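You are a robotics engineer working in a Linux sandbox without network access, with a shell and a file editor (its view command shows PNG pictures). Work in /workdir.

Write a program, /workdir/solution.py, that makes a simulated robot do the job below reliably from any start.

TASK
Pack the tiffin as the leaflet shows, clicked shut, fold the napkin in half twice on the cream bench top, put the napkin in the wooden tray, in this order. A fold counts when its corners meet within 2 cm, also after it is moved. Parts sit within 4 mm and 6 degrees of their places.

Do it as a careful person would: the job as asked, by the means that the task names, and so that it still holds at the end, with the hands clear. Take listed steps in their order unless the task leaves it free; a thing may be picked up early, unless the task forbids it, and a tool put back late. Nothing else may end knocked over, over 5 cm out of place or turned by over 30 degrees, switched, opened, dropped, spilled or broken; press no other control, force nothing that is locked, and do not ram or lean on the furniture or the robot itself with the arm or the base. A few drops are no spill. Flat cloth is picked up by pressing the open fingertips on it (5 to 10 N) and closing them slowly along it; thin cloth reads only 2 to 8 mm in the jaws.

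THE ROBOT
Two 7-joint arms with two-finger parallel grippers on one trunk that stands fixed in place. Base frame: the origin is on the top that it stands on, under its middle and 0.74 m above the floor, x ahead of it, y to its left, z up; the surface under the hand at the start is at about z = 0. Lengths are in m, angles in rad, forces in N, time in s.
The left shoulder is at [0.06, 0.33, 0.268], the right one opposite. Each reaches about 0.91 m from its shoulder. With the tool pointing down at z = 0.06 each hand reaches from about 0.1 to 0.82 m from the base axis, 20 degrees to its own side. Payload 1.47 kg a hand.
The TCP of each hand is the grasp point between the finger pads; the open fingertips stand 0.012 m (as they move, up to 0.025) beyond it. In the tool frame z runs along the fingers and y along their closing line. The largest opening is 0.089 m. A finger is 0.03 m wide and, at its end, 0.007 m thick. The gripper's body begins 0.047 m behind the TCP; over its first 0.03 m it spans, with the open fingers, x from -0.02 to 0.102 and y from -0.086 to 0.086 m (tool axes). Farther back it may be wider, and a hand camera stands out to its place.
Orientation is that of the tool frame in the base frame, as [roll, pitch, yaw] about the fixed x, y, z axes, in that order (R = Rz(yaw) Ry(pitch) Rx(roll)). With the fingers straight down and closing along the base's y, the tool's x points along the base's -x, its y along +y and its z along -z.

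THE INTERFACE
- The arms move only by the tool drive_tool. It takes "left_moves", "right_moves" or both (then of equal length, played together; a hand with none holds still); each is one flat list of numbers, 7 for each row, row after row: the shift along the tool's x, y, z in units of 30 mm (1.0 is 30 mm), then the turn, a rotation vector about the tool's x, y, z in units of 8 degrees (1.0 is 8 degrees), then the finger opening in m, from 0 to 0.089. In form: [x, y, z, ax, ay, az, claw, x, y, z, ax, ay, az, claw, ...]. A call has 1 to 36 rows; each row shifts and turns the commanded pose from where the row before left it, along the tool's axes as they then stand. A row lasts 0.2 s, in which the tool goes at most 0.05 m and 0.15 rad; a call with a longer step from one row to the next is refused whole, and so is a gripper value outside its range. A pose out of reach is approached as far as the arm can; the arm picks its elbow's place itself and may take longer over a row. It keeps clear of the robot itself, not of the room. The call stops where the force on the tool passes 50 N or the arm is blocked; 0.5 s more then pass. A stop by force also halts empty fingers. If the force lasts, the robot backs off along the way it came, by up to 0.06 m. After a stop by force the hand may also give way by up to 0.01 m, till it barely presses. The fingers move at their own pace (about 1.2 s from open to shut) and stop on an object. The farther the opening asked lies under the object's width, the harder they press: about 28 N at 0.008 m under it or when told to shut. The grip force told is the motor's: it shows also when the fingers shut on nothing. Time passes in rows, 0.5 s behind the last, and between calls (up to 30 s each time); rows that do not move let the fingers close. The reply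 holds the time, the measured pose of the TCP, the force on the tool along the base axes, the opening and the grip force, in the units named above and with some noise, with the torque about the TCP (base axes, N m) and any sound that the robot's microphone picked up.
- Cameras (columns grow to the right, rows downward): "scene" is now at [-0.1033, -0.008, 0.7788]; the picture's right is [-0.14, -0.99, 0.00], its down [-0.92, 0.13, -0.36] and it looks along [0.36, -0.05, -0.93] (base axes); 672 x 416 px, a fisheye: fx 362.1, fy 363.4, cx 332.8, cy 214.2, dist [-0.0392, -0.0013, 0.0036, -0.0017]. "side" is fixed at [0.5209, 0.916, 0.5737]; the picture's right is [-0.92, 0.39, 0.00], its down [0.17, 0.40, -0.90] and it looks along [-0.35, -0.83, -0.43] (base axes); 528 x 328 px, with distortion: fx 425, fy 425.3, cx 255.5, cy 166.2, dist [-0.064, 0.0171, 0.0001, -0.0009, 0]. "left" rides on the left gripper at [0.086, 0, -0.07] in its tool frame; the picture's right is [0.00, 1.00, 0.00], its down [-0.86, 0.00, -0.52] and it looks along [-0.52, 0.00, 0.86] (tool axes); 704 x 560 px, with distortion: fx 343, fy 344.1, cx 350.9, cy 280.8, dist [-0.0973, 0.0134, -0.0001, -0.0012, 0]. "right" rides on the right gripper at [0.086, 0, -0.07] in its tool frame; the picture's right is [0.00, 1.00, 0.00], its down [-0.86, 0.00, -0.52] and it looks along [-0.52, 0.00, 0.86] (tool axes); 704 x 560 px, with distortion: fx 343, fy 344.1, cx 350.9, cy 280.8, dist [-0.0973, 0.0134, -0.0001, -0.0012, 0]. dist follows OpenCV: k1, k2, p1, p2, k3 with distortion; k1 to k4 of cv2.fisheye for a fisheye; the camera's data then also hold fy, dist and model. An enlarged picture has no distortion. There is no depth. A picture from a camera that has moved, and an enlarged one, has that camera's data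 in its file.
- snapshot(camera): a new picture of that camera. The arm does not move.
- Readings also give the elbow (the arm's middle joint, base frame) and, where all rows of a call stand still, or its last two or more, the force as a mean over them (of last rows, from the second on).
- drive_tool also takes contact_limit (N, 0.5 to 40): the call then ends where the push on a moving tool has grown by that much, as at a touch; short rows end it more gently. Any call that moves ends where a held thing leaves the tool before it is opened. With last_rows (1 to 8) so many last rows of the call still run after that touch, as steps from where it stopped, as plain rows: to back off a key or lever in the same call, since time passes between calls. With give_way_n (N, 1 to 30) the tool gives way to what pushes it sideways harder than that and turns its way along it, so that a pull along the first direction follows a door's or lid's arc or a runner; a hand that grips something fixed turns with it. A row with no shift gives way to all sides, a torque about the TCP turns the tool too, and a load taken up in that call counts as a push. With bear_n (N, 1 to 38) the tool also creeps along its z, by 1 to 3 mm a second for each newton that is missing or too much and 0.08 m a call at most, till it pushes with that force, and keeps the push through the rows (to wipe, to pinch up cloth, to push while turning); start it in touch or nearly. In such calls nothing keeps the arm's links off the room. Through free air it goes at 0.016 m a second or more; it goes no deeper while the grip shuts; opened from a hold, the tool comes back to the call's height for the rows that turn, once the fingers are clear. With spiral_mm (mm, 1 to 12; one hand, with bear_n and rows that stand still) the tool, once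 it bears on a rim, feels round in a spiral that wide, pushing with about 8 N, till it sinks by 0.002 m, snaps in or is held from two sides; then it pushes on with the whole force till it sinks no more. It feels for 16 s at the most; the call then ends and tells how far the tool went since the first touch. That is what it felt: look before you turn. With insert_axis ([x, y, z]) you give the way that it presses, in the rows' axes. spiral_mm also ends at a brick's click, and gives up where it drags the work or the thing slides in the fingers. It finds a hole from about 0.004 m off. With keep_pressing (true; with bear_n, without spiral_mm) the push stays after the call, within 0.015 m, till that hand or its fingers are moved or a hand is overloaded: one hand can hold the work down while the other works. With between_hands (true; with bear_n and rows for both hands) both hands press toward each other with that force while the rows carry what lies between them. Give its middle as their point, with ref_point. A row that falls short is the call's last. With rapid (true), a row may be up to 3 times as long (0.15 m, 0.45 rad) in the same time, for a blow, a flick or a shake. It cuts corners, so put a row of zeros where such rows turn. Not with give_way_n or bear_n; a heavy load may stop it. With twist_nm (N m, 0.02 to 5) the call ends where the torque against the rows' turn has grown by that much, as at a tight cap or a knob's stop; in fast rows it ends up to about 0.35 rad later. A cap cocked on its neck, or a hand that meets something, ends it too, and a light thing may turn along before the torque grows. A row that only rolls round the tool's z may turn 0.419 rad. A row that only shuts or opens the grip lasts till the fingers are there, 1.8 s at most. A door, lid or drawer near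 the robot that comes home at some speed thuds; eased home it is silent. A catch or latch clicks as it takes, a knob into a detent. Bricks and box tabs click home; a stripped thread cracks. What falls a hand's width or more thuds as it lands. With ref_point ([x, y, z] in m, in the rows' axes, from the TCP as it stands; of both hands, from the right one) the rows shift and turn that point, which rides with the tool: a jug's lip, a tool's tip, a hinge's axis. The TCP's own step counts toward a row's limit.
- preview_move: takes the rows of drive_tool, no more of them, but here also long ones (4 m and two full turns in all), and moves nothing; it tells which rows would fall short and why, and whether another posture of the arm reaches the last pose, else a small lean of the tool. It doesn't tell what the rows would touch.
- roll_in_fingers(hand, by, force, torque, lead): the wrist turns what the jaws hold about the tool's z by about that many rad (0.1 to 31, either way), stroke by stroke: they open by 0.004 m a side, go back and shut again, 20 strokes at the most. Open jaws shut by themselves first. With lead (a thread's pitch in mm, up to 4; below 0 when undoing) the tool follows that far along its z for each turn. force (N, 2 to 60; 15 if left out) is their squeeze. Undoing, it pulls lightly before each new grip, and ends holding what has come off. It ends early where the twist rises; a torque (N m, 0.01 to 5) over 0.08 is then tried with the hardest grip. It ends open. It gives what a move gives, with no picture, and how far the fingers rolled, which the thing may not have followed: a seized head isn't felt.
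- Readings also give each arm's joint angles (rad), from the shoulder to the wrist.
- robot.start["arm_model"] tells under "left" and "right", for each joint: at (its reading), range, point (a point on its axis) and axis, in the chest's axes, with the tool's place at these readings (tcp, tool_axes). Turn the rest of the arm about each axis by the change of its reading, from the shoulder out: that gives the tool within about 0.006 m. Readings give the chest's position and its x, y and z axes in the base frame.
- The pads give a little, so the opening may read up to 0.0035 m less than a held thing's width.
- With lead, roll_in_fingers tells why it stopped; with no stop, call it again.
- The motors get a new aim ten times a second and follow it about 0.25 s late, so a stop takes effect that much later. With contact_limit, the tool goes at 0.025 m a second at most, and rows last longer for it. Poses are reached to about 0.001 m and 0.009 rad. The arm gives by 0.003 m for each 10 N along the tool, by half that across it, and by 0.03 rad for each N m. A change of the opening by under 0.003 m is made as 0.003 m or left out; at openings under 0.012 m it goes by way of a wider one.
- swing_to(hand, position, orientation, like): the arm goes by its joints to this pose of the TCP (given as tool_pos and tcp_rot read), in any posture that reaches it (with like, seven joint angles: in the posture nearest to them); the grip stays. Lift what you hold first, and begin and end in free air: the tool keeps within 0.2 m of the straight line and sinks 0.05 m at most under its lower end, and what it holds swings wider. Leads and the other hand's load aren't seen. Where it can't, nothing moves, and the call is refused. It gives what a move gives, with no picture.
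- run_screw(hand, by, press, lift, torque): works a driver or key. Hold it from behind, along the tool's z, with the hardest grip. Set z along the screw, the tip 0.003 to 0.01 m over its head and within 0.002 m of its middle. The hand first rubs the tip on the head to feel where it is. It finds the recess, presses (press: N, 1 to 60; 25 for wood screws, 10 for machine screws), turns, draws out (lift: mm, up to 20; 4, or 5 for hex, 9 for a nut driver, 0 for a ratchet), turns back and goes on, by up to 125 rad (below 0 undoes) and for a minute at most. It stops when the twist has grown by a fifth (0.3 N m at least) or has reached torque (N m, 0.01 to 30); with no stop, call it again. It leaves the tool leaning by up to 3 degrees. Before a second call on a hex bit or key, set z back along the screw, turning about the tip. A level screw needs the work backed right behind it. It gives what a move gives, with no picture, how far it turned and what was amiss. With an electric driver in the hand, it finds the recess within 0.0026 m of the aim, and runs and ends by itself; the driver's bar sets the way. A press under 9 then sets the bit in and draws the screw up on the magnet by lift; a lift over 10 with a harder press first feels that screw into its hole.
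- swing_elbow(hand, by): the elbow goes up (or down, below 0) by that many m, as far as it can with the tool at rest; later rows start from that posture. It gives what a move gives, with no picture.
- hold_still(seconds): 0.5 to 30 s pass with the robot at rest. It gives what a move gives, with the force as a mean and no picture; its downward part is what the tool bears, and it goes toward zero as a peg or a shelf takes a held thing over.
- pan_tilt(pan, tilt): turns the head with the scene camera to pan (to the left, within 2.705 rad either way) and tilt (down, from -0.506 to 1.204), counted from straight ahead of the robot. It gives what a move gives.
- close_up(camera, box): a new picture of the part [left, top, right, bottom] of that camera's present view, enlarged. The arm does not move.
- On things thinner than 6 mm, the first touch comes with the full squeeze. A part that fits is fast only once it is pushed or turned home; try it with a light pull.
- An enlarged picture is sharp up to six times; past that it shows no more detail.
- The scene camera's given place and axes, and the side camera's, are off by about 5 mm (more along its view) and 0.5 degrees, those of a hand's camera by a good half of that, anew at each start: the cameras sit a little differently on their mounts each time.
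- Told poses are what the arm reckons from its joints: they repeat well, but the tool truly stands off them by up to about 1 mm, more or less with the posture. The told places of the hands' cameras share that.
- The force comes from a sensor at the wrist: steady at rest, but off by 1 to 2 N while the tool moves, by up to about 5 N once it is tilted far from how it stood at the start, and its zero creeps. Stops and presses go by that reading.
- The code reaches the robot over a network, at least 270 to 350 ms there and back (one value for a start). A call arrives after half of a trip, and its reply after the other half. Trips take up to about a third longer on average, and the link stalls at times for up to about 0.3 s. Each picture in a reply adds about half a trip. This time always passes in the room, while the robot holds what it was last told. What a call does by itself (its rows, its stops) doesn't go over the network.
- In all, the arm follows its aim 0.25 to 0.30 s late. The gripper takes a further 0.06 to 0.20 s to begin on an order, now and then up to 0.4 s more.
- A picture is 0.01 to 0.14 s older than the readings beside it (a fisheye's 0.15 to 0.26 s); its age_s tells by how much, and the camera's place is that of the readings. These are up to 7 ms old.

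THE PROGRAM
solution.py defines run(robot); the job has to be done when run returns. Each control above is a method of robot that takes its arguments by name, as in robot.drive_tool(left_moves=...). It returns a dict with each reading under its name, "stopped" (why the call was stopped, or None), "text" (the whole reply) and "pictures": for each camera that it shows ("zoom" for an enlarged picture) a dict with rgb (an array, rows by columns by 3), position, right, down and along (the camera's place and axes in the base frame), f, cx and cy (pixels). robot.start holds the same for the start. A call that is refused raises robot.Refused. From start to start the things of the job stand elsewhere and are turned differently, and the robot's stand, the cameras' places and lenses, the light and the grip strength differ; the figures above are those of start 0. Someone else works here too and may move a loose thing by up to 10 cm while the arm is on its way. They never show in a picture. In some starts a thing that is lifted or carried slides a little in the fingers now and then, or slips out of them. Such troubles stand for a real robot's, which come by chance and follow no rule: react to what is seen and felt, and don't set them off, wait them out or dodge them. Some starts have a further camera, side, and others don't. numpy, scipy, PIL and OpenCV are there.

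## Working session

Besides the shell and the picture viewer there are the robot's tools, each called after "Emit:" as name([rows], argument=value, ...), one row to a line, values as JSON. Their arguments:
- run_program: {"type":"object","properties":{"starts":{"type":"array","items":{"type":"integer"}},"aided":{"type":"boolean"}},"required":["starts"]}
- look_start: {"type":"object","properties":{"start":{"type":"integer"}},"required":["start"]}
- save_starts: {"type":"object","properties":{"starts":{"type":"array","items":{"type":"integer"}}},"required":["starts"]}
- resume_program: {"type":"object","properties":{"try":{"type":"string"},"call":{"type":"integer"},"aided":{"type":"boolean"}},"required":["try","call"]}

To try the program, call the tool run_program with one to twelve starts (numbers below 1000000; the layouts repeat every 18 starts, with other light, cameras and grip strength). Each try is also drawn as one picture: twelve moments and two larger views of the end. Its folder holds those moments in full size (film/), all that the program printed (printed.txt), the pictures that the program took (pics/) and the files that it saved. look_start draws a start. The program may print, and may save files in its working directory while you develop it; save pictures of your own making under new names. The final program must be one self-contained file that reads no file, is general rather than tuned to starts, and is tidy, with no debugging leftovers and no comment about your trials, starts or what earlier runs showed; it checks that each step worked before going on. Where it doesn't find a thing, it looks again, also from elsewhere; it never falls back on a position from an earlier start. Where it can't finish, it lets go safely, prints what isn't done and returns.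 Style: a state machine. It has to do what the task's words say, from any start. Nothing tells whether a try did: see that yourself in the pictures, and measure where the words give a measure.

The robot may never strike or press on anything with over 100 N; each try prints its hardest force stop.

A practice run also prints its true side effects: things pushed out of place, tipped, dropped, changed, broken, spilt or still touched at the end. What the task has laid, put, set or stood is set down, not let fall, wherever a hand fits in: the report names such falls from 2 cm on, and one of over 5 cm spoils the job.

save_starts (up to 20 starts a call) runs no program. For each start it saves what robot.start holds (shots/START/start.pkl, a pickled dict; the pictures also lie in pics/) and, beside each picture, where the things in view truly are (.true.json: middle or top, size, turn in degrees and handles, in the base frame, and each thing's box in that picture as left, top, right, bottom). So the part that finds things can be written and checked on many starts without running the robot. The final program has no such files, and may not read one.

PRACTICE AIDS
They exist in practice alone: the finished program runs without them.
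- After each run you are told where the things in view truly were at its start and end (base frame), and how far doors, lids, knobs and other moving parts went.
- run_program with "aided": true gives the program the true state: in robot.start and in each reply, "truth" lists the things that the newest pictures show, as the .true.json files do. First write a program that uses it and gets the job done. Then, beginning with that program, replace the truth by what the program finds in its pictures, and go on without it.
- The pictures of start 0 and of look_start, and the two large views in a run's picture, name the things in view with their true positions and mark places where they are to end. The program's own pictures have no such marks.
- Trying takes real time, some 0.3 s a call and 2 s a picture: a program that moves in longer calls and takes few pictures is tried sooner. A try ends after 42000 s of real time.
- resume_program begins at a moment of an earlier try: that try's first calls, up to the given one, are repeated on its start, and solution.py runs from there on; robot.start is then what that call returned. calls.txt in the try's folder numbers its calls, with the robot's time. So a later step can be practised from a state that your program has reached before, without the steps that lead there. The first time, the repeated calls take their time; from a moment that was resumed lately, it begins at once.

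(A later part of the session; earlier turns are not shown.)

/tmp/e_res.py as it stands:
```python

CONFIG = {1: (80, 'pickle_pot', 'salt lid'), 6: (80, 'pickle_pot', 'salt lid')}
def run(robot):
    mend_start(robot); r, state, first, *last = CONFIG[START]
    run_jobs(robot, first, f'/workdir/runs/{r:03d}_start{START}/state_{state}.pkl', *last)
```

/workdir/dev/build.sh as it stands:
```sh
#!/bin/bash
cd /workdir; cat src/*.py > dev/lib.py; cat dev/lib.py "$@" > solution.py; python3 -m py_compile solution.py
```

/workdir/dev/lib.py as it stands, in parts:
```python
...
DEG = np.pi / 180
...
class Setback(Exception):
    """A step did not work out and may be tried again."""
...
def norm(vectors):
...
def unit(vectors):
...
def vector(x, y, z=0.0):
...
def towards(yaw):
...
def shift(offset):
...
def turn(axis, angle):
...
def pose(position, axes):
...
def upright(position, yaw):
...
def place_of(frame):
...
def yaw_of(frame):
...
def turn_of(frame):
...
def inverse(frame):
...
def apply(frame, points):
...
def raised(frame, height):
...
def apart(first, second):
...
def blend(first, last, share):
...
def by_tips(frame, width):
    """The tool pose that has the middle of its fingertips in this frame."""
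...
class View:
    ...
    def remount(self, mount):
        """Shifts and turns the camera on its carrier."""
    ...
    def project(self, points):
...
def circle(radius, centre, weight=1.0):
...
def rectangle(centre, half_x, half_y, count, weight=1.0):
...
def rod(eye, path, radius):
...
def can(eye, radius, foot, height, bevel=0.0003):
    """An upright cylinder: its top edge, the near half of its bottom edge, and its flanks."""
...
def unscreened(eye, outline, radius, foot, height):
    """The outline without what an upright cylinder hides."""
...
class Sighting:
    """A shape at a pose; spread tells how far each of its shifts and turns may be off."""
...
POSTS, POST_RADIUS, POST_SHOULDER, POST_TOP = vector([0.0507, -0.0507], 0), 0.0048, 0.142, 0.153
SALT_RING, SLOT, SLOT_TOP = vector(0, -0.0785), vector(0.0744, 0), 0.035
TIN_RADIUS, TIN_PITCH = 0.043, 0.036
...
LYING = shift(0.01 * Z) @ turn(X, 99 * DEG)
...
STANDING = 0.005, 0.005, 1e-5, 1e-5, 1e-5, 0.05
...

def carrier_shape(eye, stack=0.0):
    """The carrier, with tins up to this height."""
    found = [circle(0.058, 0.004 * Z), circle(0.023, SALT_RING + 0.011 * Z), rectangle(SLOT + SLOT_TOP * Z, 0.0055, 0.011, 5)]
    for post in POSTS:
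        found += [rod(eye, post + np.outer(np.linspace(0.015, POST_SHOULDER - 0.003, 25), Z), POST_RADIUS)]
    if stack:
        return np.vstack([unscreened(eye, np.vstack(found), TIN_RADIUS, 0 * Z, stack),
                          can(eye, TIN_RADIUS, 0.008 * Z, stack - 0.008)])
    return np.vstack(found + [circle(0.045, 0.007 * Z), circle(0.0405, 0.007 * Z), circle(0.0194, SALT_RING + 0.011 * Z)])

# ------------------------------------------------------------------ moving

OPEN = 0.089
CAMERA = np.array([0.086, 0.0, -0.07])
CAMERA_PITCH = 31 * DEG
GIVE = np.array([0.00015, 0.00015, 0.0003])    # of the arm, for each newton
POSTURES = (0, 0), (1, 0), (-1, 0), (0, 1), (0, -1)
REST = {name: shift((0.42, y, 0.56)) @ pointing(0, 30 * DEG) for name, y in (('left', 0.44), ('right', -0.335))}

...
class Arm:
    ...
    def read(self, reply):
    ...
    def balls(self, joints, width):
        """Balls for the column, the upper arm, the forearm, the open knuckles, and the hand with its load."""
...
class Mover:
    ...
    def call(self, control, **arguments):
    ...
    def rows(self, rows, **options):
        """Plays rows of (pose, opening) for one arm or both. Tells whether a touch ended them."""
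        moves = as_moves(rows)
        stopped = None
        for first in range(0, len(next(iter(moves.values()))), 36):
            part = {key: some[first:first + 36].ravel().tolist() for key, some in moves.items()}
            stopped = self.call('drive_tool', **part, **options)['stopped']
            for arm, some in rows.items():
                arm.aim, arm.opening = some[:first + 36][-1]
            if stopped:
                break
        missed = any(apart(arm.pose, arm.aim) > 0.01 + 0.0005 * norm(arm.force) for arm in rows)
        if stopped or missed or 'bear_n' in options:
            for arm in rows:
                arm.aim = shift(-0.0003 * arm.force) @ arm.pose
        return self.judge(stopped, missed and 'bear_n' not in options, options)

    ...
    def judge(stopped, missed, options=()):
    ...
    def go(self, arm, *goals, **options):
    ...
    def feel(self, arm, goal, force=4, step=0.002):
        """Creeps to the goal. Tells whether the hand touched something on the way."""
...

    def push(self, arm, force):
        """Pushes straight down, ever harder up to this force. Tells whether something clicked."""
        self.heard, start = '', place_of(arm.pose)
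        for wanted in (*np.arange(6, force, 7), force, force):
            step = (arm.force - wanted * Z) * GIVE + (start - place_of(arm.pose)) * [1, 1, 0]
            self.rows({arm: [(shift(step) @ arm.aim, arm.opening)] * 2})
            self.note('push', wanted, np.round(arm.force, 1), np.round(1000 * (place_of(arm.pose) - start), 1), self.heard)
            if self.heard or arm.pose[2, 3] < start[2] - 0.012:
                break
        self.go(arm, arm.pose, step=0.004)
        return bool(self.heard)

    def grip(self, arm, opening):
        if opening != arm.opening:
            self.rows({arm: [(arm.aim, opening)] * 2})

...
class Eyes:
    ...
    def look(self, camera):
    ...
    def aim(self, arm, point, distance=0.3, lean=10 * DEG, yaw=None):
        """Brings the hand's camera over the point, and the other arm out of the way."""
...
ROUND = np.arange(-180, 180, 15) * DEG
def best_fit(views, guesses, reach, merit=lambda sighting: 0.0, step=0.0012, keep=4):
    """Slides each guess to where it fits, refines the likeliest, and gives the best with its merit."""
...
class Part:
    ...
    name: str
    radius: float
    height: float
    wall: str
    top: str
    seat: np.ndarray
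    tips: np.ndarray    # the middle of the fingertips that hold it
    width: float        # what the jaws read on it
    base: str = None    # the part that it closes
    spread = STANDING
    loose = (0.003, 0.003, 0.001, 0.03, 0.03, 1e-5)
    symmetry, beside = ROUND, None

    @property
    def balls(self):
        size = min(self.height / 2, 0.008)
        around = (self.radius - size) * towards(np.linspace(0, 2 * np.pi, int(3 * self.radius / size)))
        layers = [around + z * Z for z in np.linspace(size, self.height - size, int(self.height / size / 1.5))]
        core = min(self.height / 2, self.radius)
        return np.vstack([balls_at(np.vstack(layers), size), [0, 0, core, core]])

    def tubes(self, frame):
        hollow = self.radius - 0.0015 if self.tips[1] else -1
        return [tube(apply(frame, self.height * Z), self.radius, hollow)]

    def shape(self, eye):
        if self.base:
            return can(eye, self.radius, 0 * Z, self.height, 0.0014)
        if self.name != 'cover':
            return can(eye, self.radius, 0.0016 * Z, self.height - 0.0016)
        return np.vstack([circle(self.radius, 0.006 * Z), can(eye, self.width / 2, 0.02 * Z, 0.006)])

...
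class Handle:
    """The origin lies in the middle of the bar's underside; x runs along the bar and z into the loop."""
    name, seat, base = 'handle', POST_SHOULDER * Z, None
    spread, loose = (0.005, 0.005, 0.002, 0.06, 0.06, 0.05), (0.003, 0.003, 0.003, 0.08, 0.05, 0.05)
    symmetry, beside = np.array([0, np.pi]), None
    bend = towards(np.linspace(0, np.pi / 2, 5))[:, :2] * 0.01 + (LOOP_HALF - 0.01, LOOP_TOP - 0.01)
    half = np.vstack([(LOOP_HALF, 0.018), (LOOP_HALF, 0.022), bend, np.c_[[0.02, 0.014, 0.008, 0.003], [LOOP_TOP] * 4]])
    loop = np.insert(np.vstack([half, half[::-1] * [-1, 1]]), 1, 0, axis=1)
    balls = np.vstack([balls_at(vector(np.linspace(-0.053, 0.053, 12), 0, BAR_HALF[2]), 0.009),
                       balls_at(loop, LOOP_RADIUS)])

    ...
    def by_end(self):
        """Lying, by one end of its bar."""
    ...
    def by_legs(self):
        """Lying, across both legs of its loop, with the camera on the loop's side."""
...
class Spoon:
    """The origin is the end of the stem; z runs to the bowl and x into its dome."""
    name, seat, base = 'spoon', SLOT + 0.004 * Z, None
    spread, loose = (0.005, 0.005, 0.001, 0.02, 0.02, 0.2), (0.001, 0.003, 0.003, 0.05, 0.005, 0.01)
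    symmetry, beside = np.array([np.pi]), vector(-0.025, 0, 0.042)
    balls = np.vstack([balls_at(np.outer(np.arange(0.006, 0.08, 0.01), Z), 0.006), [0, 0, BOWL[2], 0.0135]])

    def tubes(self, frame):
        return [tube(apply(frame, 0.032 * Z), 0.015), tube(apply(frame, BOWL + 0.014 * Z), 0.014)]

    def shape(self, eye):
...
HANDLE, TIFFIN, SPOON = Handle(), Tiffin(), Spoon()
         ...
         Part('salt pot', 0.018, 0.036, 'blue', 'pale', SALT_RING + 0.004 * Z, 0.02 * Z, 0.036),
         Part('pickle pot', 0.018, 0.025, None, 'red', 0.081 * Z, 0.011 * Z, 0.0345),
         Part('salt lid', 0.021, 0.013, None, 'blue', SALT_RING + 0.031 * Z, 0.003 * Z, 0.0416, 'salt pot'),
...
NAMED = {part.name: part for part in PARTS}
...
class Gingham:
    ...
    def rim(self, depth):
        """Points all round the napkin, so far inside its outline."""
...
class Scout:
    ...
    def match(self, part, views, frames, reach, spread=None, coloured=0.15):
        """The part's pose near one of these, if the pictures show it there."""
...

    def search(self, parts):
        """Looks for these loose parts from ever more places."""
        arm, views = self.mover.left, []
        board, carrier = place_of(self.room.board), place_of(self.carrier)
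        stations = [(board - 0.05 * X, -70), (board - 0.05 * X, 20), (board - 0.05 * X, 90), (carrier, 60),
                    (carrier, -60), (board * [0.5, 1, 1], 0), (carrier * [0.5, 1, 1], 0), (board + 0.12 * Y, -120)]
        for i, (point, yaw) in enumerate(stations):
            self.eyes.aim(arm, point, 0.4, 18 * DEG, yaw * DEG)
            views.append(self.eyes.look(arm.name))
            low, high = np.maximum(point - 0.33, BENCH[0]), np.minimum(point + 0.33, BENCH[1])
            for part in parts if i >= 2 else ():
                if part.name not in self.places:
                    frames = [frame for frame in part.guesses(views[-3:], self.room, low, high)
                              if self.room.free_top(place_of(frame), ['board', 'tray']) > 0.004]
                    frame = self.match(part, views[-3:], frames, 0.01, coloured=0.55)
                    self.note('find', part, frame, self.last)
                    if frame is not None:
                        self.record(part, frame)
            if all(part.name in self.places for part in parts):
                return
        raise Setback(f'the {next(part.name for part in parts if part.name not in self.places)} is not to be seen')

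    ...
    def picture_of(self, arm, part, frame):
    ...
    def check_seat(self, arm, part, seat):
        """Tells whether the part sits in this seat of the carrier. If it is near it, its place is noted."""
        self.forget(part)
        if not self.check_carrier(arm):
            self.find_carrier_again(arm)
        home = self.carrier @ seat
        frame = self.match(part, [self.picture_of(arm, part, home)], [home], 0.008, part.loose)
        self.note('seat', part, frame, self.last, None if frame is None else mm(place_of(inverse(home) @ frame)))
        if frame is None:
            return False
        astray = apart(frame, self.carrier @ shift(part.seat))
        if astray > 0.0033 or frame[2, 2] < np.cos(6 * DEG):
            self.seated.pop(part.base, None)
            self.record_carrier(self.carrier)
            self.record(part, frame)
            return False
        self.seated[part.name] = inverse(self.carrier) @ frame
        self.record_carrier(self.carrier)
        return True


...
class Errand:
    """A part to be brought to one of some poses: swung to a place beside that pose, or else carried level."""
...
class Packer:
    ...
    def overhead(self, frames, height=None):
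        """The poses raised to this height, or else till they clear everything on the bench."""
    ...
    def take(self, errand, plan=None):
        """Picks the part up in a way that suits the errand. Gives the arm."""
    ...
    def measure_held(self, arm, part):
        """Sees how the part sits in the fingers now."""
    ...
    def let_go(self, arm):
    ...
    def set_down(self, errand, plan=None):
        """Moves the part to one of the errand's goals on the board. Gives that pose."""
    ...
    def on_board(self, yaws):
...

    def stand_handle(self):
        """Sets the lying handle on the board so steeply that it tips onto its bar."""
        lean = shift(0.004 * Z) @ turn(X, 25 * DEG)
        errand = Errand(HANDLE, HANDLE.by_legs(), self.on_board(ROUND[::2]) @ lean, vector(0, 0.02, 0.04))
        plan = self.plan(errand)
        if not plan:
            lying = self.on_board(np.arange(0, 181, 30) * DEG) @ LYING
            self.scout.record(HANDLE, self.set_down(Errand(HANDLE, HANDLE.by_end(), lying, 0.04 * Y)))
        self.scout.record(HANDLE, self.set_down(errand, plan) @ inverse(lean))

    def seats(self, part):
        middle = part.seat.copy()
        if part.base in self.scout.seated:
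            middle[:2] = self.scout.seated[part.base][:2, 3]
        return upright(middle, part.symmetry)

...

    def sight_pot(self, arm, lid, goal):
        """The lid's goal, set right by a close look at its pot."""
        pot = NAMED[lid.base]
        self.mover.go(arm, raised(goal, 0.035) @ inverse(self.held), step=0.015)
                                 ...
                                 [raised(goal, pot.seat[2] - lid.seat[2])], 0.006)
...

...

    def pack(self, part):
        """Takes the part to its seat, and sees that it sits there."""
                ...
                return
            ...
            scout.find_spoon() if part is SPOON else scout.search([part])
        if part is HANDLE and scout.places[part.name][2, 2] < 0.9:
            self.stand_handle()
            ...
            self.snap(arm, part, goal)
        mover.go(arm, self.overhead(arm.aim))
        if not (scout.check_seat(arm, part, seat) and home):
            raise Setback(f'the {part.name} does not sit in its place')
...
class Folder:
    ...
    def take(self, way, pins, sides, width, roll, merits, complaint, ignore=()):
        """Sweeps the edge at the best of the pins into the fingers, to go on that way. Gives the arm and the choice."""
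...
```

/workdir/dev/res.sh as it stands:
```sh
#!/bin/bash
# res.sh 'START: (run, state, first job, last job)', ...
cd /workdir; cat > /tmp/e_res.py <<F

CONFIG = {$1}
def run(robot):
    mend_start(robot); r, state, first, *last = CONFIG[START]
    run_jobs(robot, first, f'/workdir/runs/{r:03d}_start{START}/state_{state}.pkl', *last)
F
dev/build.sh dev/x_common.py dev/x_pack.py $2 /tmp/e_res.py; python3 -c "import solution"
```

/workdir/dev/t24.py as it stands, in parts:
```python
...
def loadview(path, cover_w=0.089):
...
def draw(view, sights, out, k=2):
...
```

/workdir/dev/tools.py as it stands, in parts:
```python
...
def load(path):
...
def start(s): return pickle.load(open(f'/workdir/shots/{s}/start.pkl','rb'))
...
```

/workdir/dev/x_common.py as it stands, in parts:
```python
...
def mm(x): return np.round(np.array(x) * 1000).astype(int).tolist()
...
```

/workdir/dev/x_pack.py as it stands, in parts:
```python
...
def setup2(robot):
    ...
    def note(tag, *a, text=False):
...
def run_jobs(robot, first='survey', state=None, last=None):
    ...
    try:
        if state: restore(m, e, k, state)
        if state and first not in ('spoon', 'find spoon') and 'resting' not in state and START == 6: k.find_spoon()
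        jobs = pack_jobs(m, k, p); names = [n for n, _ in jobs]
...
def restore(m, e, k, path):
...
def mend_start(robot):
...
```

View /workdir/v/a.png

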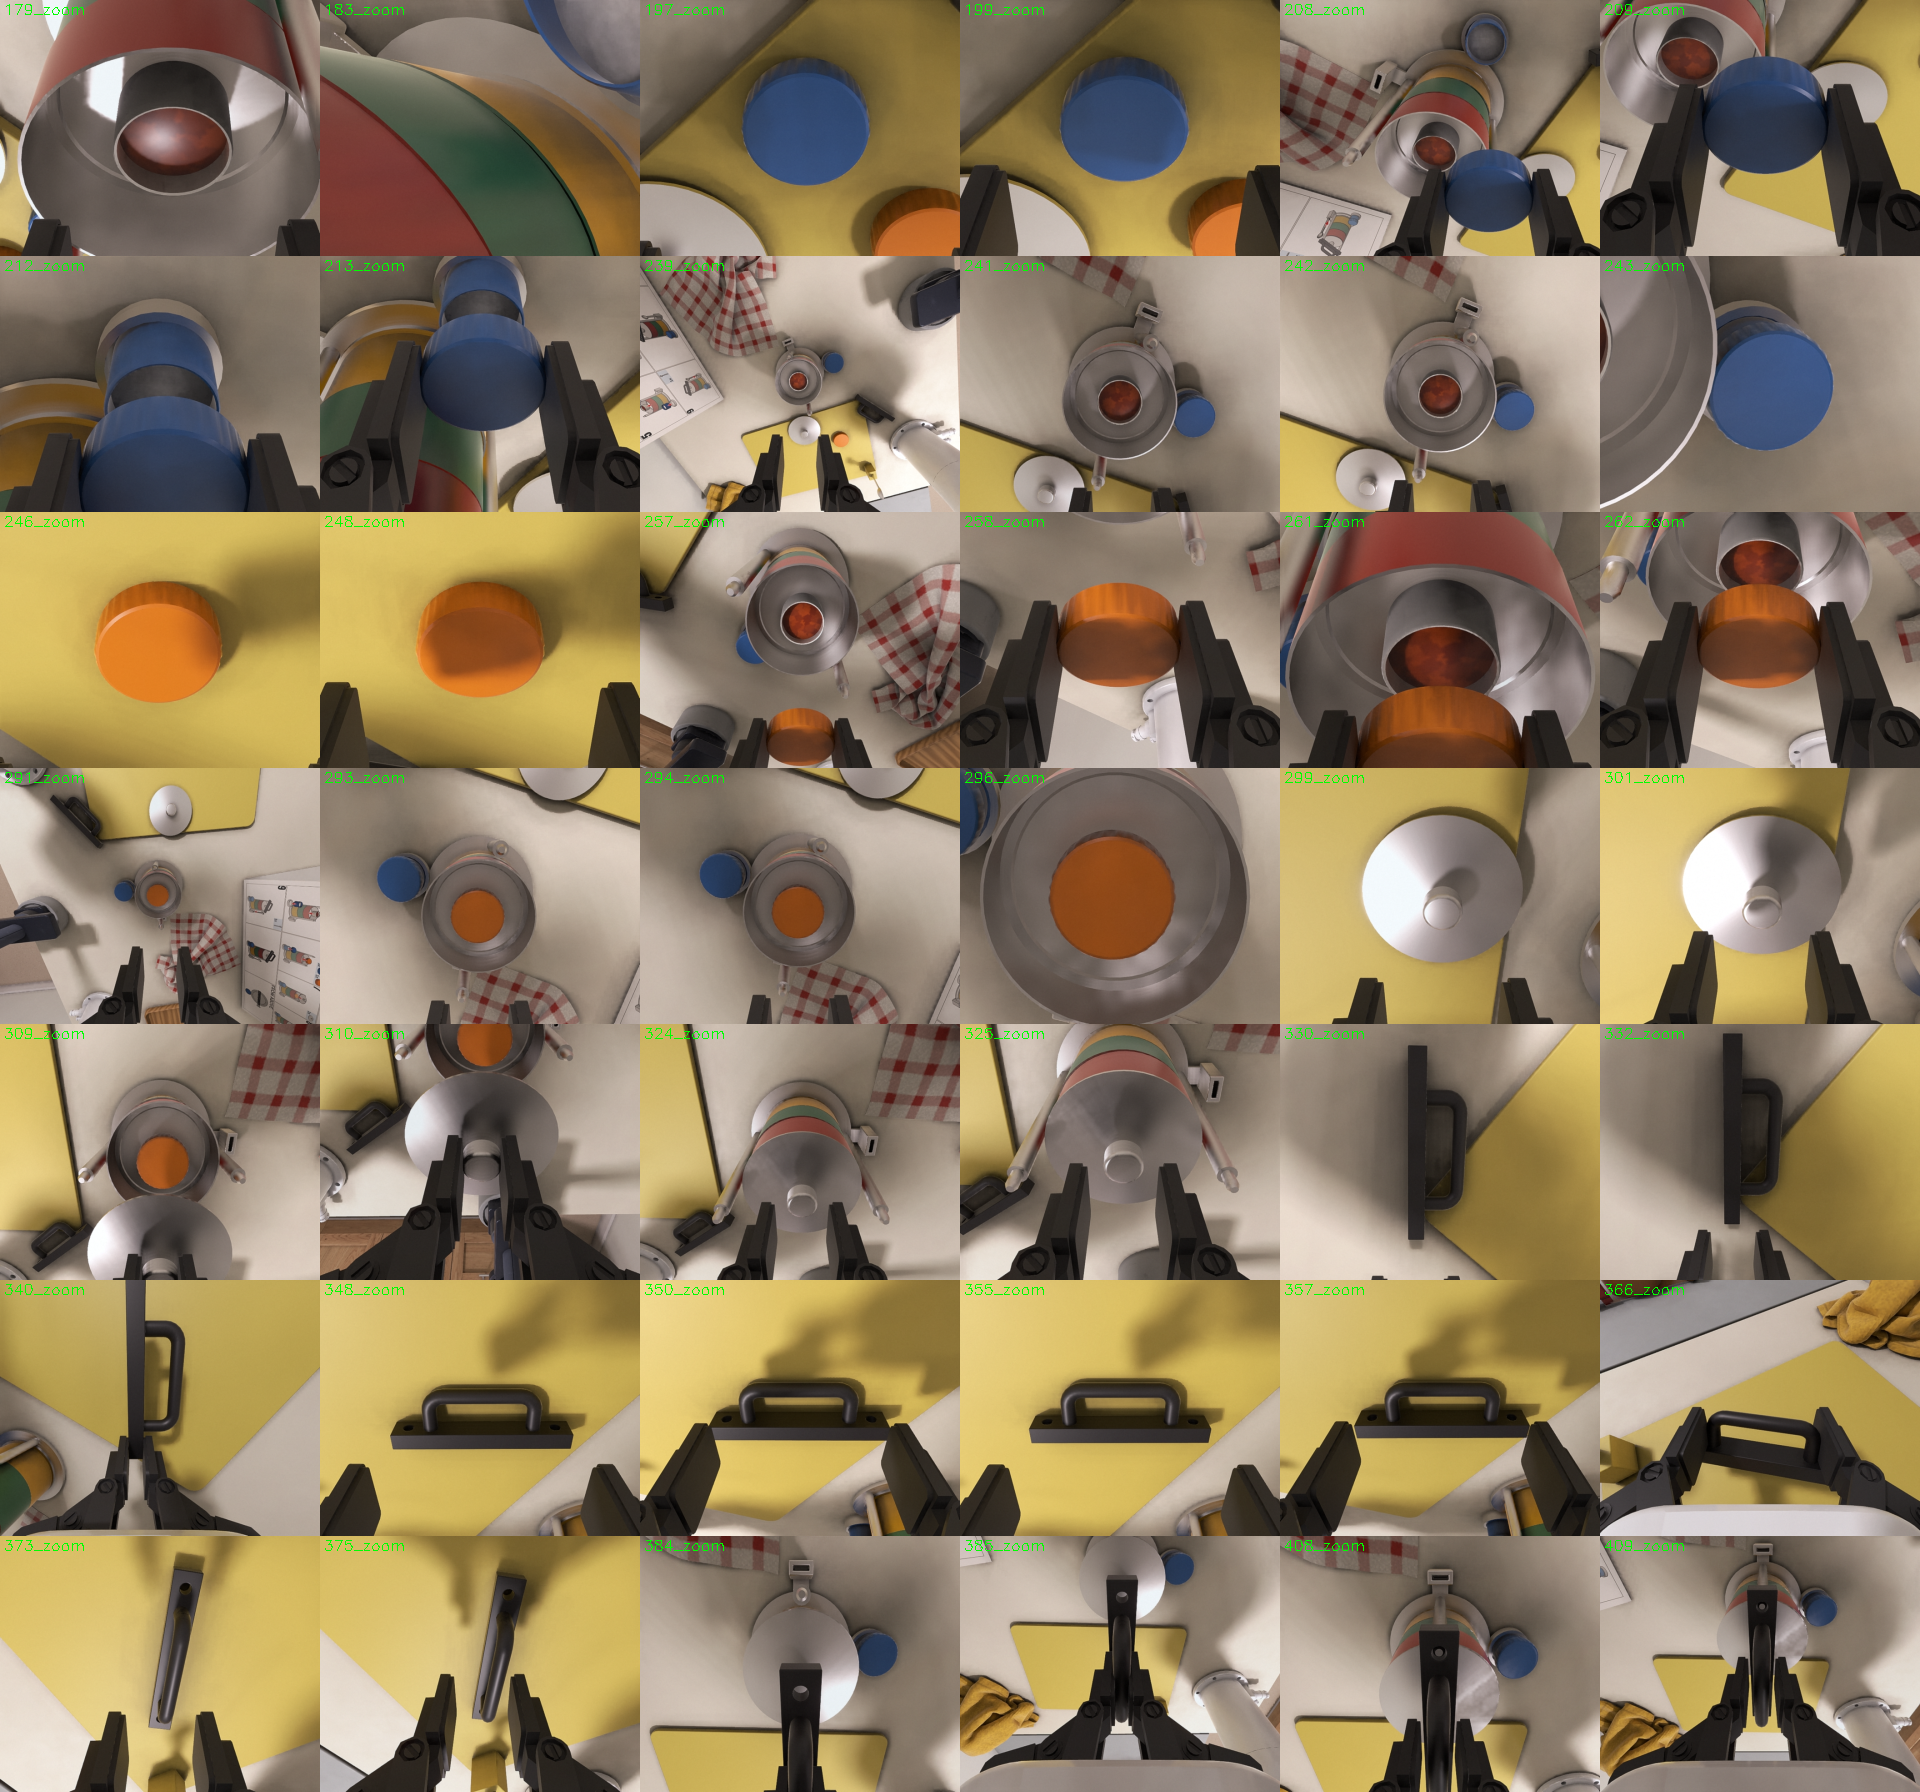

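```bash
cd /workdir && cat > dev/t30.py <<'E'
exec(open('/workdir/dev/t24.py').read().split("if __name__")[0])
st = pickle.load(open('/workdir/runs/081_start1/state_salt_lid.pkl', 'rb')); R = '/workdir/runs/081_start1/pics/'; mount = st['mounts']['left']; print(mount * 1000)
C = upright((0.2942, 0.0392, 0), -92 * DEG); ims = []
for n in ('257', '242', '309', '384'):
    v = loadview(R + n + '_zoom', 0.04); v.remount(mount)
    s, merit = best_fit([v], [Sighting(partial(carrier_shape, stack=0.117), C, STANDING)], 0.006); d = inverse(C) @ s.pose; print(n, place_of(d) * 1000, yaw_of(d) / DEG, merit)
    draw(v, [s], '/workdir/v/b.png', 2); im = cv2.imread('/workdir/v/b.png'); p = (v.project(apply(C, 0.07 * Z)) * 2).astype(int); ims.append(np.pad(im, ((500, 500), (500, 500), (0, 0)))[p[1] + 100:p[1] + 940, p[0] + 50:p[0] + 950])
cv2.imwrite('/workdir/v/c.png', np.vstack([np.hstack(ims[:2]), np.hstack(ims[2:])]))
E
dev/build.sh; python3 dev/t30.py
```

```text
[ 0.8 -0.5 -4.8 -0.4 -1.4 -1.4]
257 [-0.7  1.5 -0. ] -1.2587683733895447 0.622094781294881
242 [-1.3  1.  -0. ] 0.2851634635379546 0.46256762982165883
309 [-1.2 -0.4  0. ] 0.7966585715252475 0.619063234942293
384 [-0.1 -0.2  0. ] 0.32242380624888284 0.4510220466506038
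```

View /workdir/v/c.png

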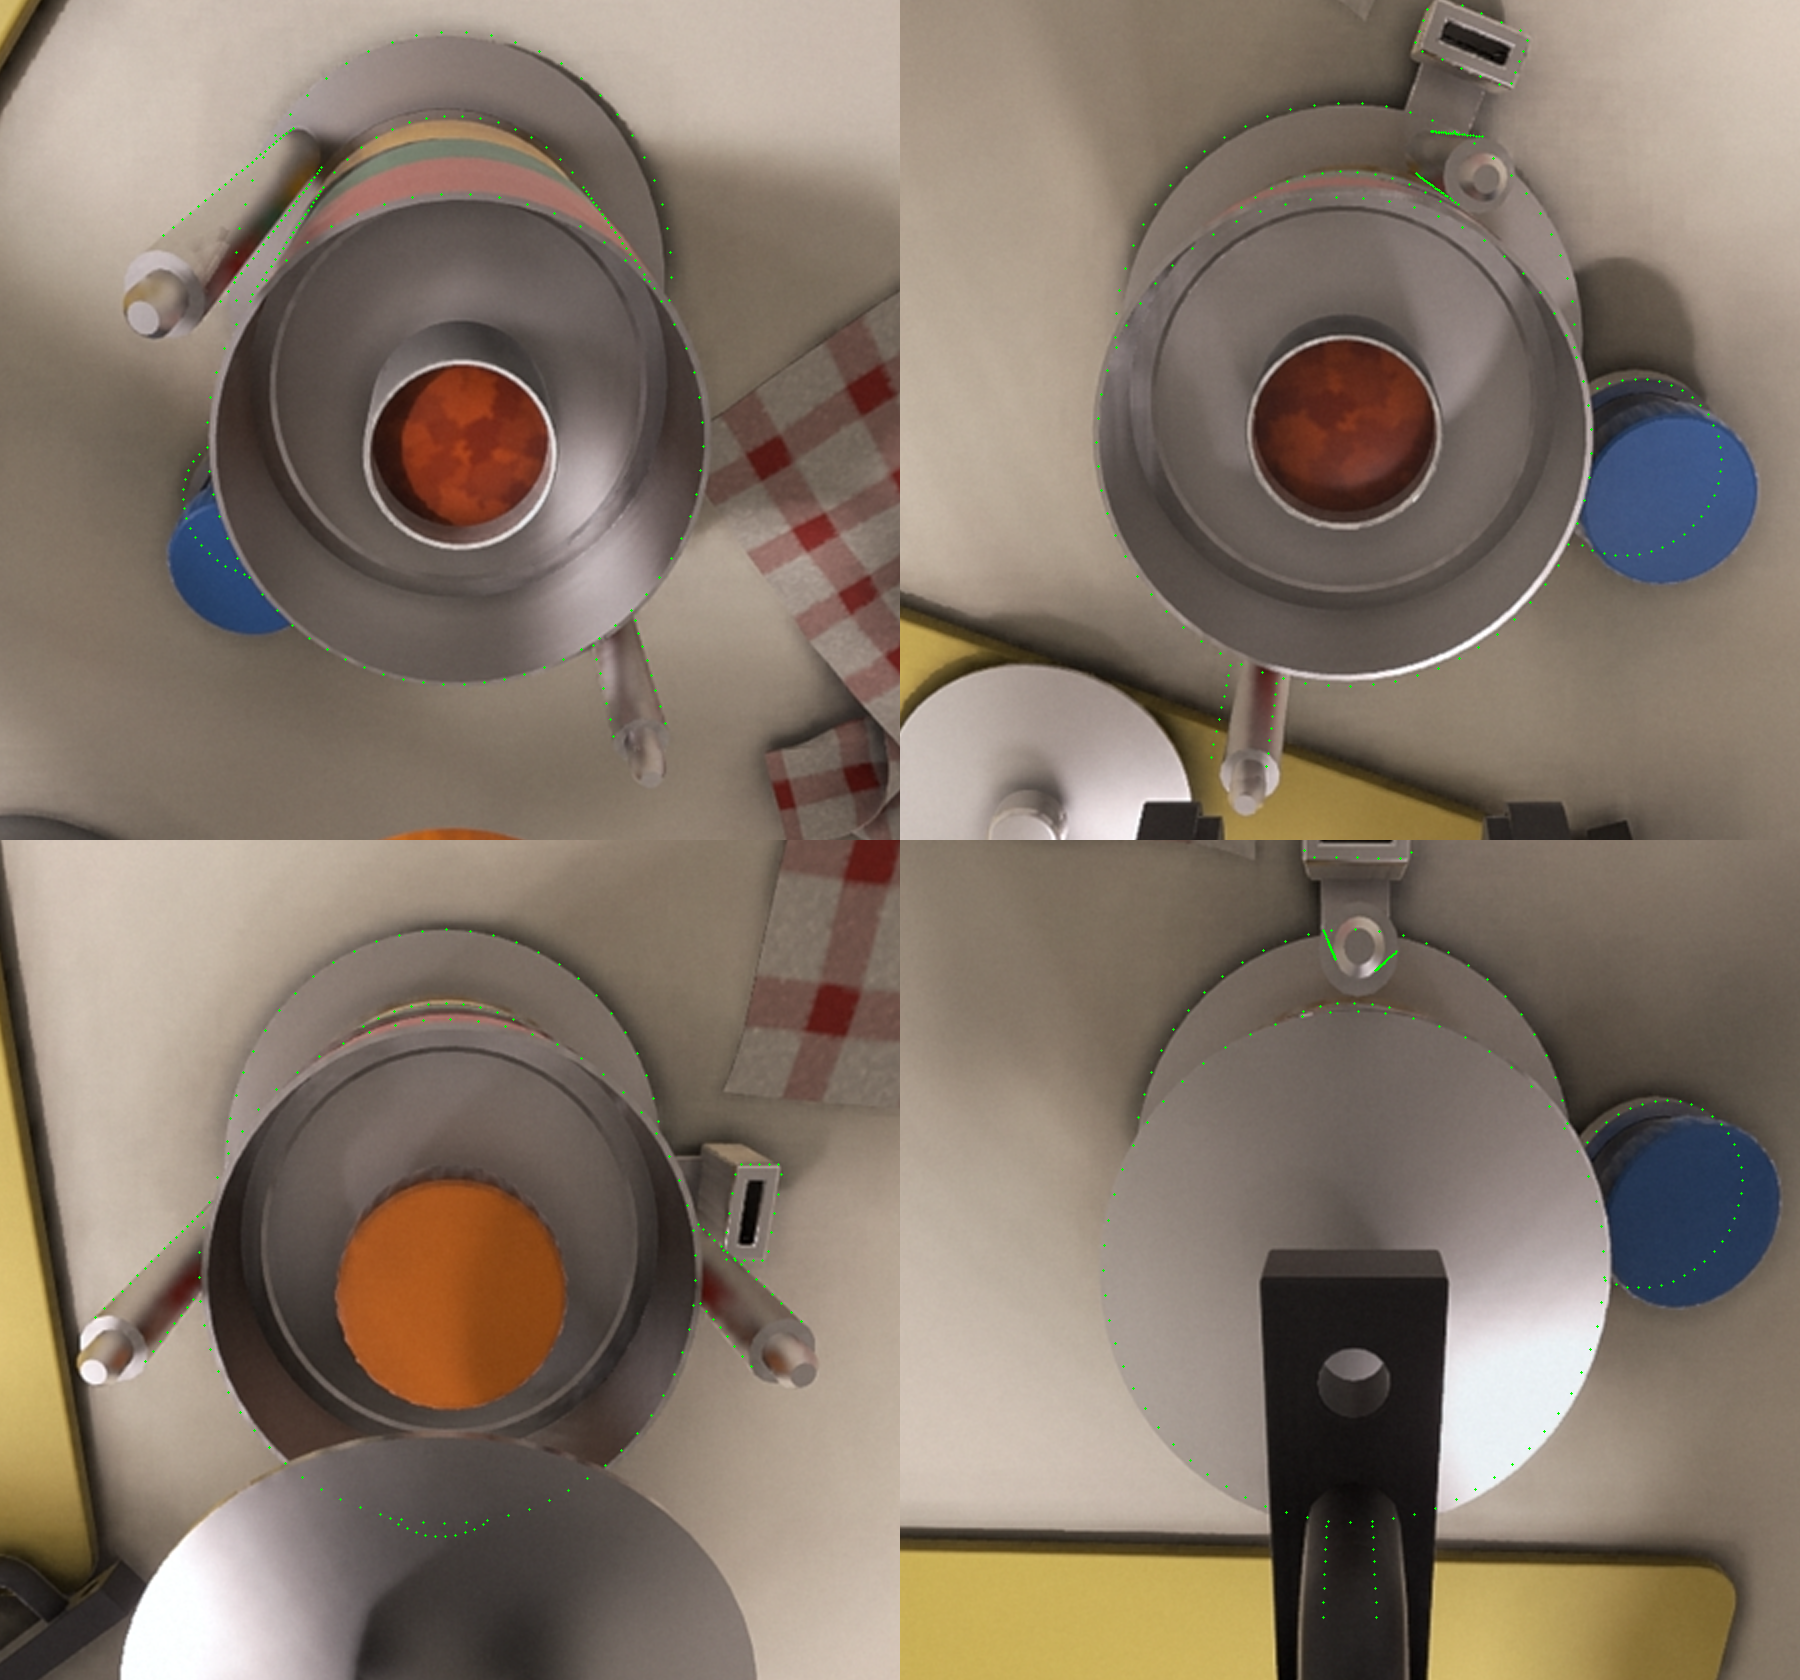

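```bash
cd /workdir && cat > dev/e_snap.py <<'E'
def run(robot):
    mend_start(robot); m, s, e, k, p, note = setup2(robot); arm = m.left; arm.opening = 0.014; start = arm.pose
    def show(tag):
        print(tag, np.round(1000 * (place_of(arm.pose) - place_of(start)), 1), np.round(arm.force, 1), arm.torque, round(arm.width, 4), m.heard); m.heard = ''
    def rows(goals, **o):
        try: m.rows({arm: [(g, arm.opening) for g in goals]}, **o)
        except Setback as why: print(str(why)[:60])
    print('tilt', np.round(arm.pose[2, :3], 3))
    rows([arm.aim] * 10, bear_n=20); show('bear20'); arm.aim = arm.pose
    rows([arm.aim] * 3); show('after'); 
    rows([arm.aim] * 15, bear_n=38); show('bear38'); arm.aim = arm.pose
    rows([shift(0.0015 * towards(a)) @ arm.aim for a in np.arange(0, 4 * np.pi, 0.6)] + [arm.aim], bear_n=36); show('wiggle'); arm.aim = arm.pose
    arm.opening = 0.02; rows([raised(arm.aim, h) for h in (0.004, 0.01, 0.02)]); show('up')
    for w, dx in ((0.0, 0), (0.024, 0), (0.0, 0.008), (0.0, -0.008)):
        m.grip(arm, w); g = start @ shift(dx * X); m.go(arm, raised(g, 0.005)); m.feel(arm, raised(g, -0.005), 3); rows([arm.aim] * 15, bear_n=36); show(f'w{w} dx{dx}'); arm.aim = arm.pose
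        rows([raised(arm.aim, h) for h in (0.004, 0.01, 0.02)])
    m.call('snapshot', camera='left'); print(s.t['pickle lid']['foot_top_z'], s.t['pickle pot']['foot_top_z'], s.t['pickle lid']['tilt'])
E
dev/build.sh dev/x_common.py dev/x_pack.py dev/e_snap.py
```

```text
(no output)
```

Emit:
resume_program(try="runs/081_start1", call=239, aided=true)

```text
start 1: the program ran to its end; ended at 514 s after 25 calls; force stops 0; side effects: none; picture: runs/082_start1/film.png
truly, at the start (base frame, m): tiffin carrier middle [0.271, 0.029, 0.077], turned -91.0 degrees; yellow tin middle [0.462, 0.327, 0.029], turned -92.0 degrees; green tin middle [0.457, 0.207, 0.029], turned -92.0 degrees; red tin middle [0.345, 0.332, 0.029], turned -92.0 degrees; pickle pot middle [0.257, 0.372, 0.022], turned -92.0 degrees; steel cover middle [0.336, 0.185, 0.022], turned 90.0 degrees; tiffin spoon middle [0.206, 0.372, 0.066], turned -92.0 degrees; salt pot middle [0.254, 0.308, 0.027], turned -92.0 degrees; pickle lid middle [0.251, 0.245, 0.016], turned 88.0 degrees; carrying handle middle [0.156, 0.197, 0.014], turned 128.0 degrees; salt lid middle [0.249, 0.177, 0.016], turned 88.0 degrees; napkin middle [0.356, -0.18, 0.014], its own corners [[0.338, -0.231, 0.001], [0.256, -0.178, 0.03], [0.315, -0.033, 0.001], [0.505, -0.216, 0.003]], 41% lying open; cream bench top top [0.332, -0.075, 0.0], turned 90.0 degrees; napkin tray top [0.317, -0.454, 0.005], turned -84.0 degrees; leaflet middle [0.603, -0.175, 0.133], turned -87.0 degrees; yellow chopping board middle [0.345, 0.272, 0.023], turned -92.0 degrees
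truly, at the end (base frame, m): tiffin carrier middle [0.271, 0.029, 0.077], turned -91.0 degrees; yellow tin middle [0.294, 0.037, 0.025], turned -92.0 degrees; green tin middle [0.292, 0.037, 0.061], turned -93.0 degrees; red tin middle [0.291, 0.036, 0.097], turned -98.0 degrees; pickle pot middle [0.282, 0.02, 0.094], turned -84.0 degrees; steel cover middle [0.336, 0.185, 0.022], turned 90.0 degrees; tiffin spoon middle [0.206, 0.372, 0.066], turned -92.0 degrees; salt pot middle [0.214, 0.04, 0.022], turned 132.0 degrees; pickle lid middle [0.282, 0.02, 0.103], turned 87.0 degrees; carrying handle middle [0.156, 0.197, 0.014], turned 128.0 degrees; salt lid middle [0.214, 0.04, 0.037], turned 72.0 degrees; napkin middle [0.356, -0.18, 0.014], its own corners [[0.338, -0.231, 0.001], [0.256, -0.178, 0.03], [0.315, -0.033, 0.001], [0.505, -0.216, 0.003]], 41% lying open; cream bench top top [0.332, -0.075, 0.0], turned 90.0 degrees; napkin tray top [0.317, -0.454, 0.005], turned -84.0 degrees; yellow chopping board middle [0.345, 0.272, 0.023], turned -92.0 degrees; leaflet middle [0.603, -0.175, 0.133], turned -87.0 degrees
tilt [-0.17  -0.002 -0.985]
bear20 [ 2.  -1.9 -2.2] [ 0.   2.2 19.8] [ 0.25  0.06 -0.03] 0.0145 
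after [ 2.3 -2.3 -2.3] [ 0.8  1.6 19. ] [ 0.2   0.07 -0.03] 0.0145 
bear38 [ 4.6 -5.  -3. ] [-1.8  4.4 39.7] [ 0.43 -0.02  0.02] 0.012 heard: snap
wiggle [ 4.4 -6.2 -3.2] [ 0.8  0.8 34.9] [ 0.21 -0.07 -0.01] 0.0113 
a move fell short (out of reach)
up [-2.8 -1.8 -0.3] [0.5 0.1 0.2] [ 0.    0.06 -0.01] 0.0205 
w0.0 dx0 [ 4.5 -5.3 -4. ] [-1.4  4.6 34.8] [ 0.15  0.12 -0.03] 0.0 
a move fell short (out of reach)
w0.024 dx0 [ 5.1 -5.5 -4.6] [ 1.3  4.8 36.5] [ 0.24  0.26 -0.05] 0.0244 
a move fell short (out of reach)
w0.0 dx0.008 [11.2  0.6 -8. ] [ 1.   6.9 36.4] [-0.35  0.56 -0.13] 0.0 
a move fell short (out of reach)
w0.0 dx-0.008 [-0.6 -7.6 -5.3] [ 0.9 11.9 34.1] [ 0.17  0.12 -0.19] 0.0 
a move fell short (out of reach)
[0.096, 0.109] [0.081, 0.106] 0
```

```bash
cd /workdir && cat > dev/ed.py <<'E'
def sub(path, old, new, count=1):
    s = open(path).read(); assert old in s, (path, old); open(path, 'w').write(s.replace(old, new, count))
def cut(path, a, b, new):
    s = open(path).read(); i = s.index(a); j = s.index(b, i) if b else len(s); open(path, 'w').write(s[:i] + new + s[j:])
B, V, H, M, EY, F, T, G, S, P, N = ('/workdir/src/' + n + '.py' for n in '10_base 20_see 25_shapes 30_move 35_eyes 40_find 42_things 45_gingham 50_scout 55_pack 60_napkin'.split())
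E
PYTHONPATH=dev python3 - <<'E'
from ed import *
cut(M, "        missed = any(apart(arm.pose, arm.aim) > 0.01 +", "        return self.judge(", '''        missed = any(apart(arm.pose, arm.aim) > 0.014 + 0.0005 * norm(arm.force) for arm in rows)
        for arm in rows:
            if stopped or 'bear_n' in options or apart(arm.pose, arm.aim) > 0.003 + 0.001 * norm(arm.force):
                arm.aim = shift(-0.0003 * arm.force) @ arm.pose
''')
cut(M, "    def push(self, arm, force):", "    def grip(", '''    def push(self, arm, opening):
        """Pushes straight down, ever harder till something clicks, and eases off with this opening."""
        self.heard, start = '', arm.pose
        inward = unit((arm.shoulder - place_of(start)) * [1, 1, 0])
        for wanted in (6, 13, 20, 27, 33, 38, 42, 44, 44):
            more = wanted - arm.force[2]
            step = (arm.force * GIVE + place_of(start) - place_of(arm.pose)) * [1, 1, 0] + more * (SPRAWL * inward - GIVE * Z)
            self.rows({arm: [(shift(step) @ arm.aim, arm.opening)] * 2})
            self.note('push', wanted, np.round(arm.force, 1), np.round(1000 * (place_of(arm.pose) - place_of(start)), 1), self.heard)
            if self.heard or arm.pose[2, 3] < start[2, 3] - 0.012:
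                break
        eased = shift(arm.force * GIVE + place_of(start) - place_of(arm.pose)) if False else None
        self.rows({arm: [(blend(arm.aim, start, share), opening) for share in (0.3, 0.6, 1, 1)]})
        return bool(self.heard)

    def line_up(self, arm, goal):
        """Takes out what the tool still stands aside of the goal."""
        for _ in range(3):
            aside = (place_of(goal) - place_of(arm.pose))[:2]
            if norm(aside) > 0.0006:
                self.rows({arm: [(shift(0.8 * aside) @ arm.aim, arm.opening)] * 3})

''')
sub(M, "        eased = shift(arm.force * GIVE + place_of(start) - place_of(arm.pose)) if False else None\n", "")
sub(M, "GIVE = np.array([0.00015, 0.00015, 0.0003])    # of the arm, for each newton\n", "GIVE = np.array([0.00015, 0.00015, 0.0003])    # of the arm, for each newton\nSPRAWL = 0.00012    # how far each newton of a downward push drives the tool away from the shoulder\n")
# carrier outline
cut(H, "def carrier_shape(", None, '''def carrier_shape(eye, stack=0.0):
    """The carrier, with tins up to this height. These have some play, and so they count less."""
    mouth = SLOT + SLOT_TOP * Z
    found = [circle(0.058, 0.004 * Z), circle(0.023, SALT_RING + 0.011 * Z, 0.4 if stack else 1),
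             rectangle(mouth, 0.0055, 0.011, 5), rectangle(mouth, 0.0017, 0.007, 4)]
    for post in POSTS:
        flanks = rod(eye, post + np.outer(np.linspace(0.015, POST_SHOULDER - 0.003, 25), Z), POST_RADIUS)
        flanks[:, 6] = np.clip(4 * norm((eye - post)[:2]) / eye[2] - 0.2, 0, 1)
        found += [flanks, circle(POST_RADIUS, post + POST_SHOULDER * Z, 1.5), circle(0.0018, post + POST_TOP * Z)]
    if stack:
        return np.vstack([unscreened(eye, np.vstack(found), TIN_RADIUS, 0 * Z, stack),
                          can(eye, TIN_RADIUS, 0.008 * Z, stack - 0.008) * [1, 1, 1, 1, 1, 1, 0.4]])
    return np.vstack(found + [circle(0.045, 0.007 * Z), circle(0.0405, 0.007 * Z), circle(0.0194, SALT_RING + 0.011 * Z)])
''')
sub(T, "    base: str = None    # the part that it closes\n", "    base: str = None    # the part that it is lined up with, if not the carrier\n")
sub(T, "        if self.base:\n", "        if self.is_lid:\n")
sub(T, "    @property\n    def balls(self):", "    @property\n    def is_lid(self):\n        return self.name.endswith('lid')\n\n    @property\n    def balls(self):")
sub(T, "0.011 * Z, 0.0345)", "0.011 * Z, 0.0345, 'red tin')")
sub(T, "name, seat, base = 'handle', POST_SHOULDER * Z, None", "name, seat, base, is_lid = 'handle', POST_SHOULDER * Z, None, False")
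sub(T, "name, seat, base = 'spoon', SLOT + 0.004 * Z, None", "name, seat, base, is_lid = 'spoon', SLOT + 0.004 * Z, None, False")
sub(S, "            self.seated.pop(part.base, None)\n", "            self.seated.pop(part.base if part.is_lid else None, None)\n")
sub(S, "[home], 0.008, part.loose)", "[home], 0.008, STANDING if part is HANDLE else part.loose)")
sub(S, "if astray > 0.0033 or", "if astray > (0.006 if part is HANDLE else 0.0033) or")
cut(P, "    def stand_handle(self):", "    def seats(", '''    def stand_handle(self):
        """Sets the lying handle on the board so steeply that it tips onto its bar, or first where that can be done."""
        errand = Errand(HANDLE, HANDLE.by_legs(), self.on_board(ROUND[::2]) @ shift(0.004 * Z) @ turn(X, 25 * DEG),
                        vector(0, 0.02, 0.04))
        plan = self.plan(errand)
        if not plan:
            errand = Errand(HANDLE, HANDLE.by_end(), self.on_board(np.arange(0, 181, 30) * DEG) @ LYING, 0.04 * Y)
        self.scout.search([HANDLE], place_of(self.set_down(errand, plan)))

''')
cut(P, "    def sight_pot(", "    def pack(", '''    def sight_base(self, arm, part, goal):
        """The part's goal, set right by a close look at what it goes on."""
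        base = NAMED[part.base]
        guess = raised(goal, base.seat[2] - part.seat[2])
        self.mover.go(arm, raised(goal, 0.035 if part.is_lid else 0.06) @ inverse(self.held), step=0.015)
        frame = self.scout.match(base, [self.scout.picture_of(arm, base, guess)], [guess], 0.006)
        self.measure_held(arm, part)
        self.note('confirm', base, frame, self.scout.last, None if frame is None else np.round(1000 * (place_of(frame) - place_of(goal)), 1))
        return goal if frame is None else shift((place_of(frame) - place_of(goal))[:2]) @ goal

    def lower(self, arm, part, goal):
        """Lowers the tool to the goal, and feels for the fit if the part lands on a rim. Tells whether it got there."""
        mover = self.mover
        off = lambda: np.round(1000 * (place_of(arm.pose) - place_of(goal)), 1)
        over = SLOT_TOP if part is SPOON else 0.014
        if not mover.feel(arm, raised(goal, over), 6, 0.005):
            self.note('hover', off())
            mover.line_up(arm, goal)
            mover.feel(arm, raised(arm.aim, -over - 0.004), 4)
        self.note('touch', off(), np.round(arm.force, 1), mover.heard)
        if arm.pose[2, 3] > goal[2, 3] + over + 0.005:
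            raise Setback(f'the {part.name} met something on its way down')
        for search in ({}, {'spiral_mm': 3}, {'spiral_mm': 6}):
            if arm.pose[2, 3] > goal[2, 3] + 0.0025:
                mover.rows({arm: [(arm.aim, arm.opening)] * 5}, bear_n=5, insert_axis=(-arm.aim[2, :3]).tolist(), **search)
                self.note('borne', search, off(), np.round(arm.force, 1), mover.heard)
        if arm.pose[2, 3] > goal[2, 3] + 0.004:
            return False
        if part.is_lid and norm(place_of(arm.pose - goal)[:2]) > 0.0015:
            mover.go(arm, raised(goal, 0.002), step=0.001)
            self.note('centred', off())
        return True

    def snap(self, arm, lid, frame):
        """Presses the lid shut with the lowest edge of the fingertips. Tells whether it clicked."""
        self.mover.grip(arm, 0.014)
        edge = shift(np.clip(arm.aim[2, 0] / 10, -0.006, 0.006) * X)
        top = by_tips(shift(apply(frame, lid.height * Z)) @ turn_of(arm.aim) @ edge, 0.014)
        self.mover.go(arm, raised(top, 0.008), step=0.015)
        self.mover.line_up(arm, top)
        self.mover.feel(arm, raised(arm.aim, -0.013), 3)
        self.note('top', np.round(1000 * (place_of(arm.pose) - place_of(top)), 1))
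        return self.mover.push(arm, 0.02)

''')
cut(P, "        if part is HANDLE and scout.places", "        mover.go(arm, self.overhead(arm.aim))\n        if not (scout", '''        for _ in range(4):
            if part is HANDLE and scout.places[part.name][2, 2] < 0.9:
                self.stand_handle()
        arm = self.take(self.errand(part))
        seat = self.line_up(arm, part)
        goal = self.sight_base(arm, part, scout.carrier @ seat) if part.base else scout.carrier @ seat
        home = self.lower(arm, part, goal @ inverse(self.held))
        if part is HANDLE:
            home = mover.push(arm, arm.opening)
        goal = arm.pose @ self.held
        self.let_go(arm)
        if home and part.is_lid:
            home = self.snap(arm, part, goal)
''')
sub(S, '''    def search(self, parts):
        """Looks for these loose parts from ever more places."""
        arm, views = self.mover.left, []
        board, carrier = place_of(self.room.board), place_of(self.carrier)
        stations = [(board - 0.05 * X, -70), (board - 0.05 * X, 20), (board - 0.05 * X, 90), (carrier, 60),
''', '''    def search(self, parts, first=None):
        """Looks for these loose parts from ever more places, around the given point first."""
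        arm, views = self.mover.left, []
        board, carrier = place_of(self.room.board), place_of(self.carrier)
        first = board - 0.05 * X if first is None else first
        stations = [(first, -70), (first, 20), (first, 90), (carrier, 60),
''')
sub('dev/x_pack.py', "        if state: restore(m, e, k, state)\n", "        if state: restore(m, e, k, state); e.look('left'); e.look('right')\n")
E
dev/build.sh; python3 dev/t30.py; dev/res.sh "1: (81, 'salt_lid', 'pickle lid'), 6: (80, 'pickle_pot', 'salt lid')"
```

```text
[ 0.8 -0.5 -4.8 -0.4 -1.4 -1.4]
257 [-0.8  1.4 -0. ] -1.0665453450200546 0.47317710805325885
242 [-1.3 -0.7  0. ] 0.9542892296583906 0.6602355135611392
309 [-1.4 -0.5  0. ] 0.9843154155723682 0.6622424719505633
384 [-1.1 -0.2  0. ] 0.539392714445188 0.5510284228735005
```

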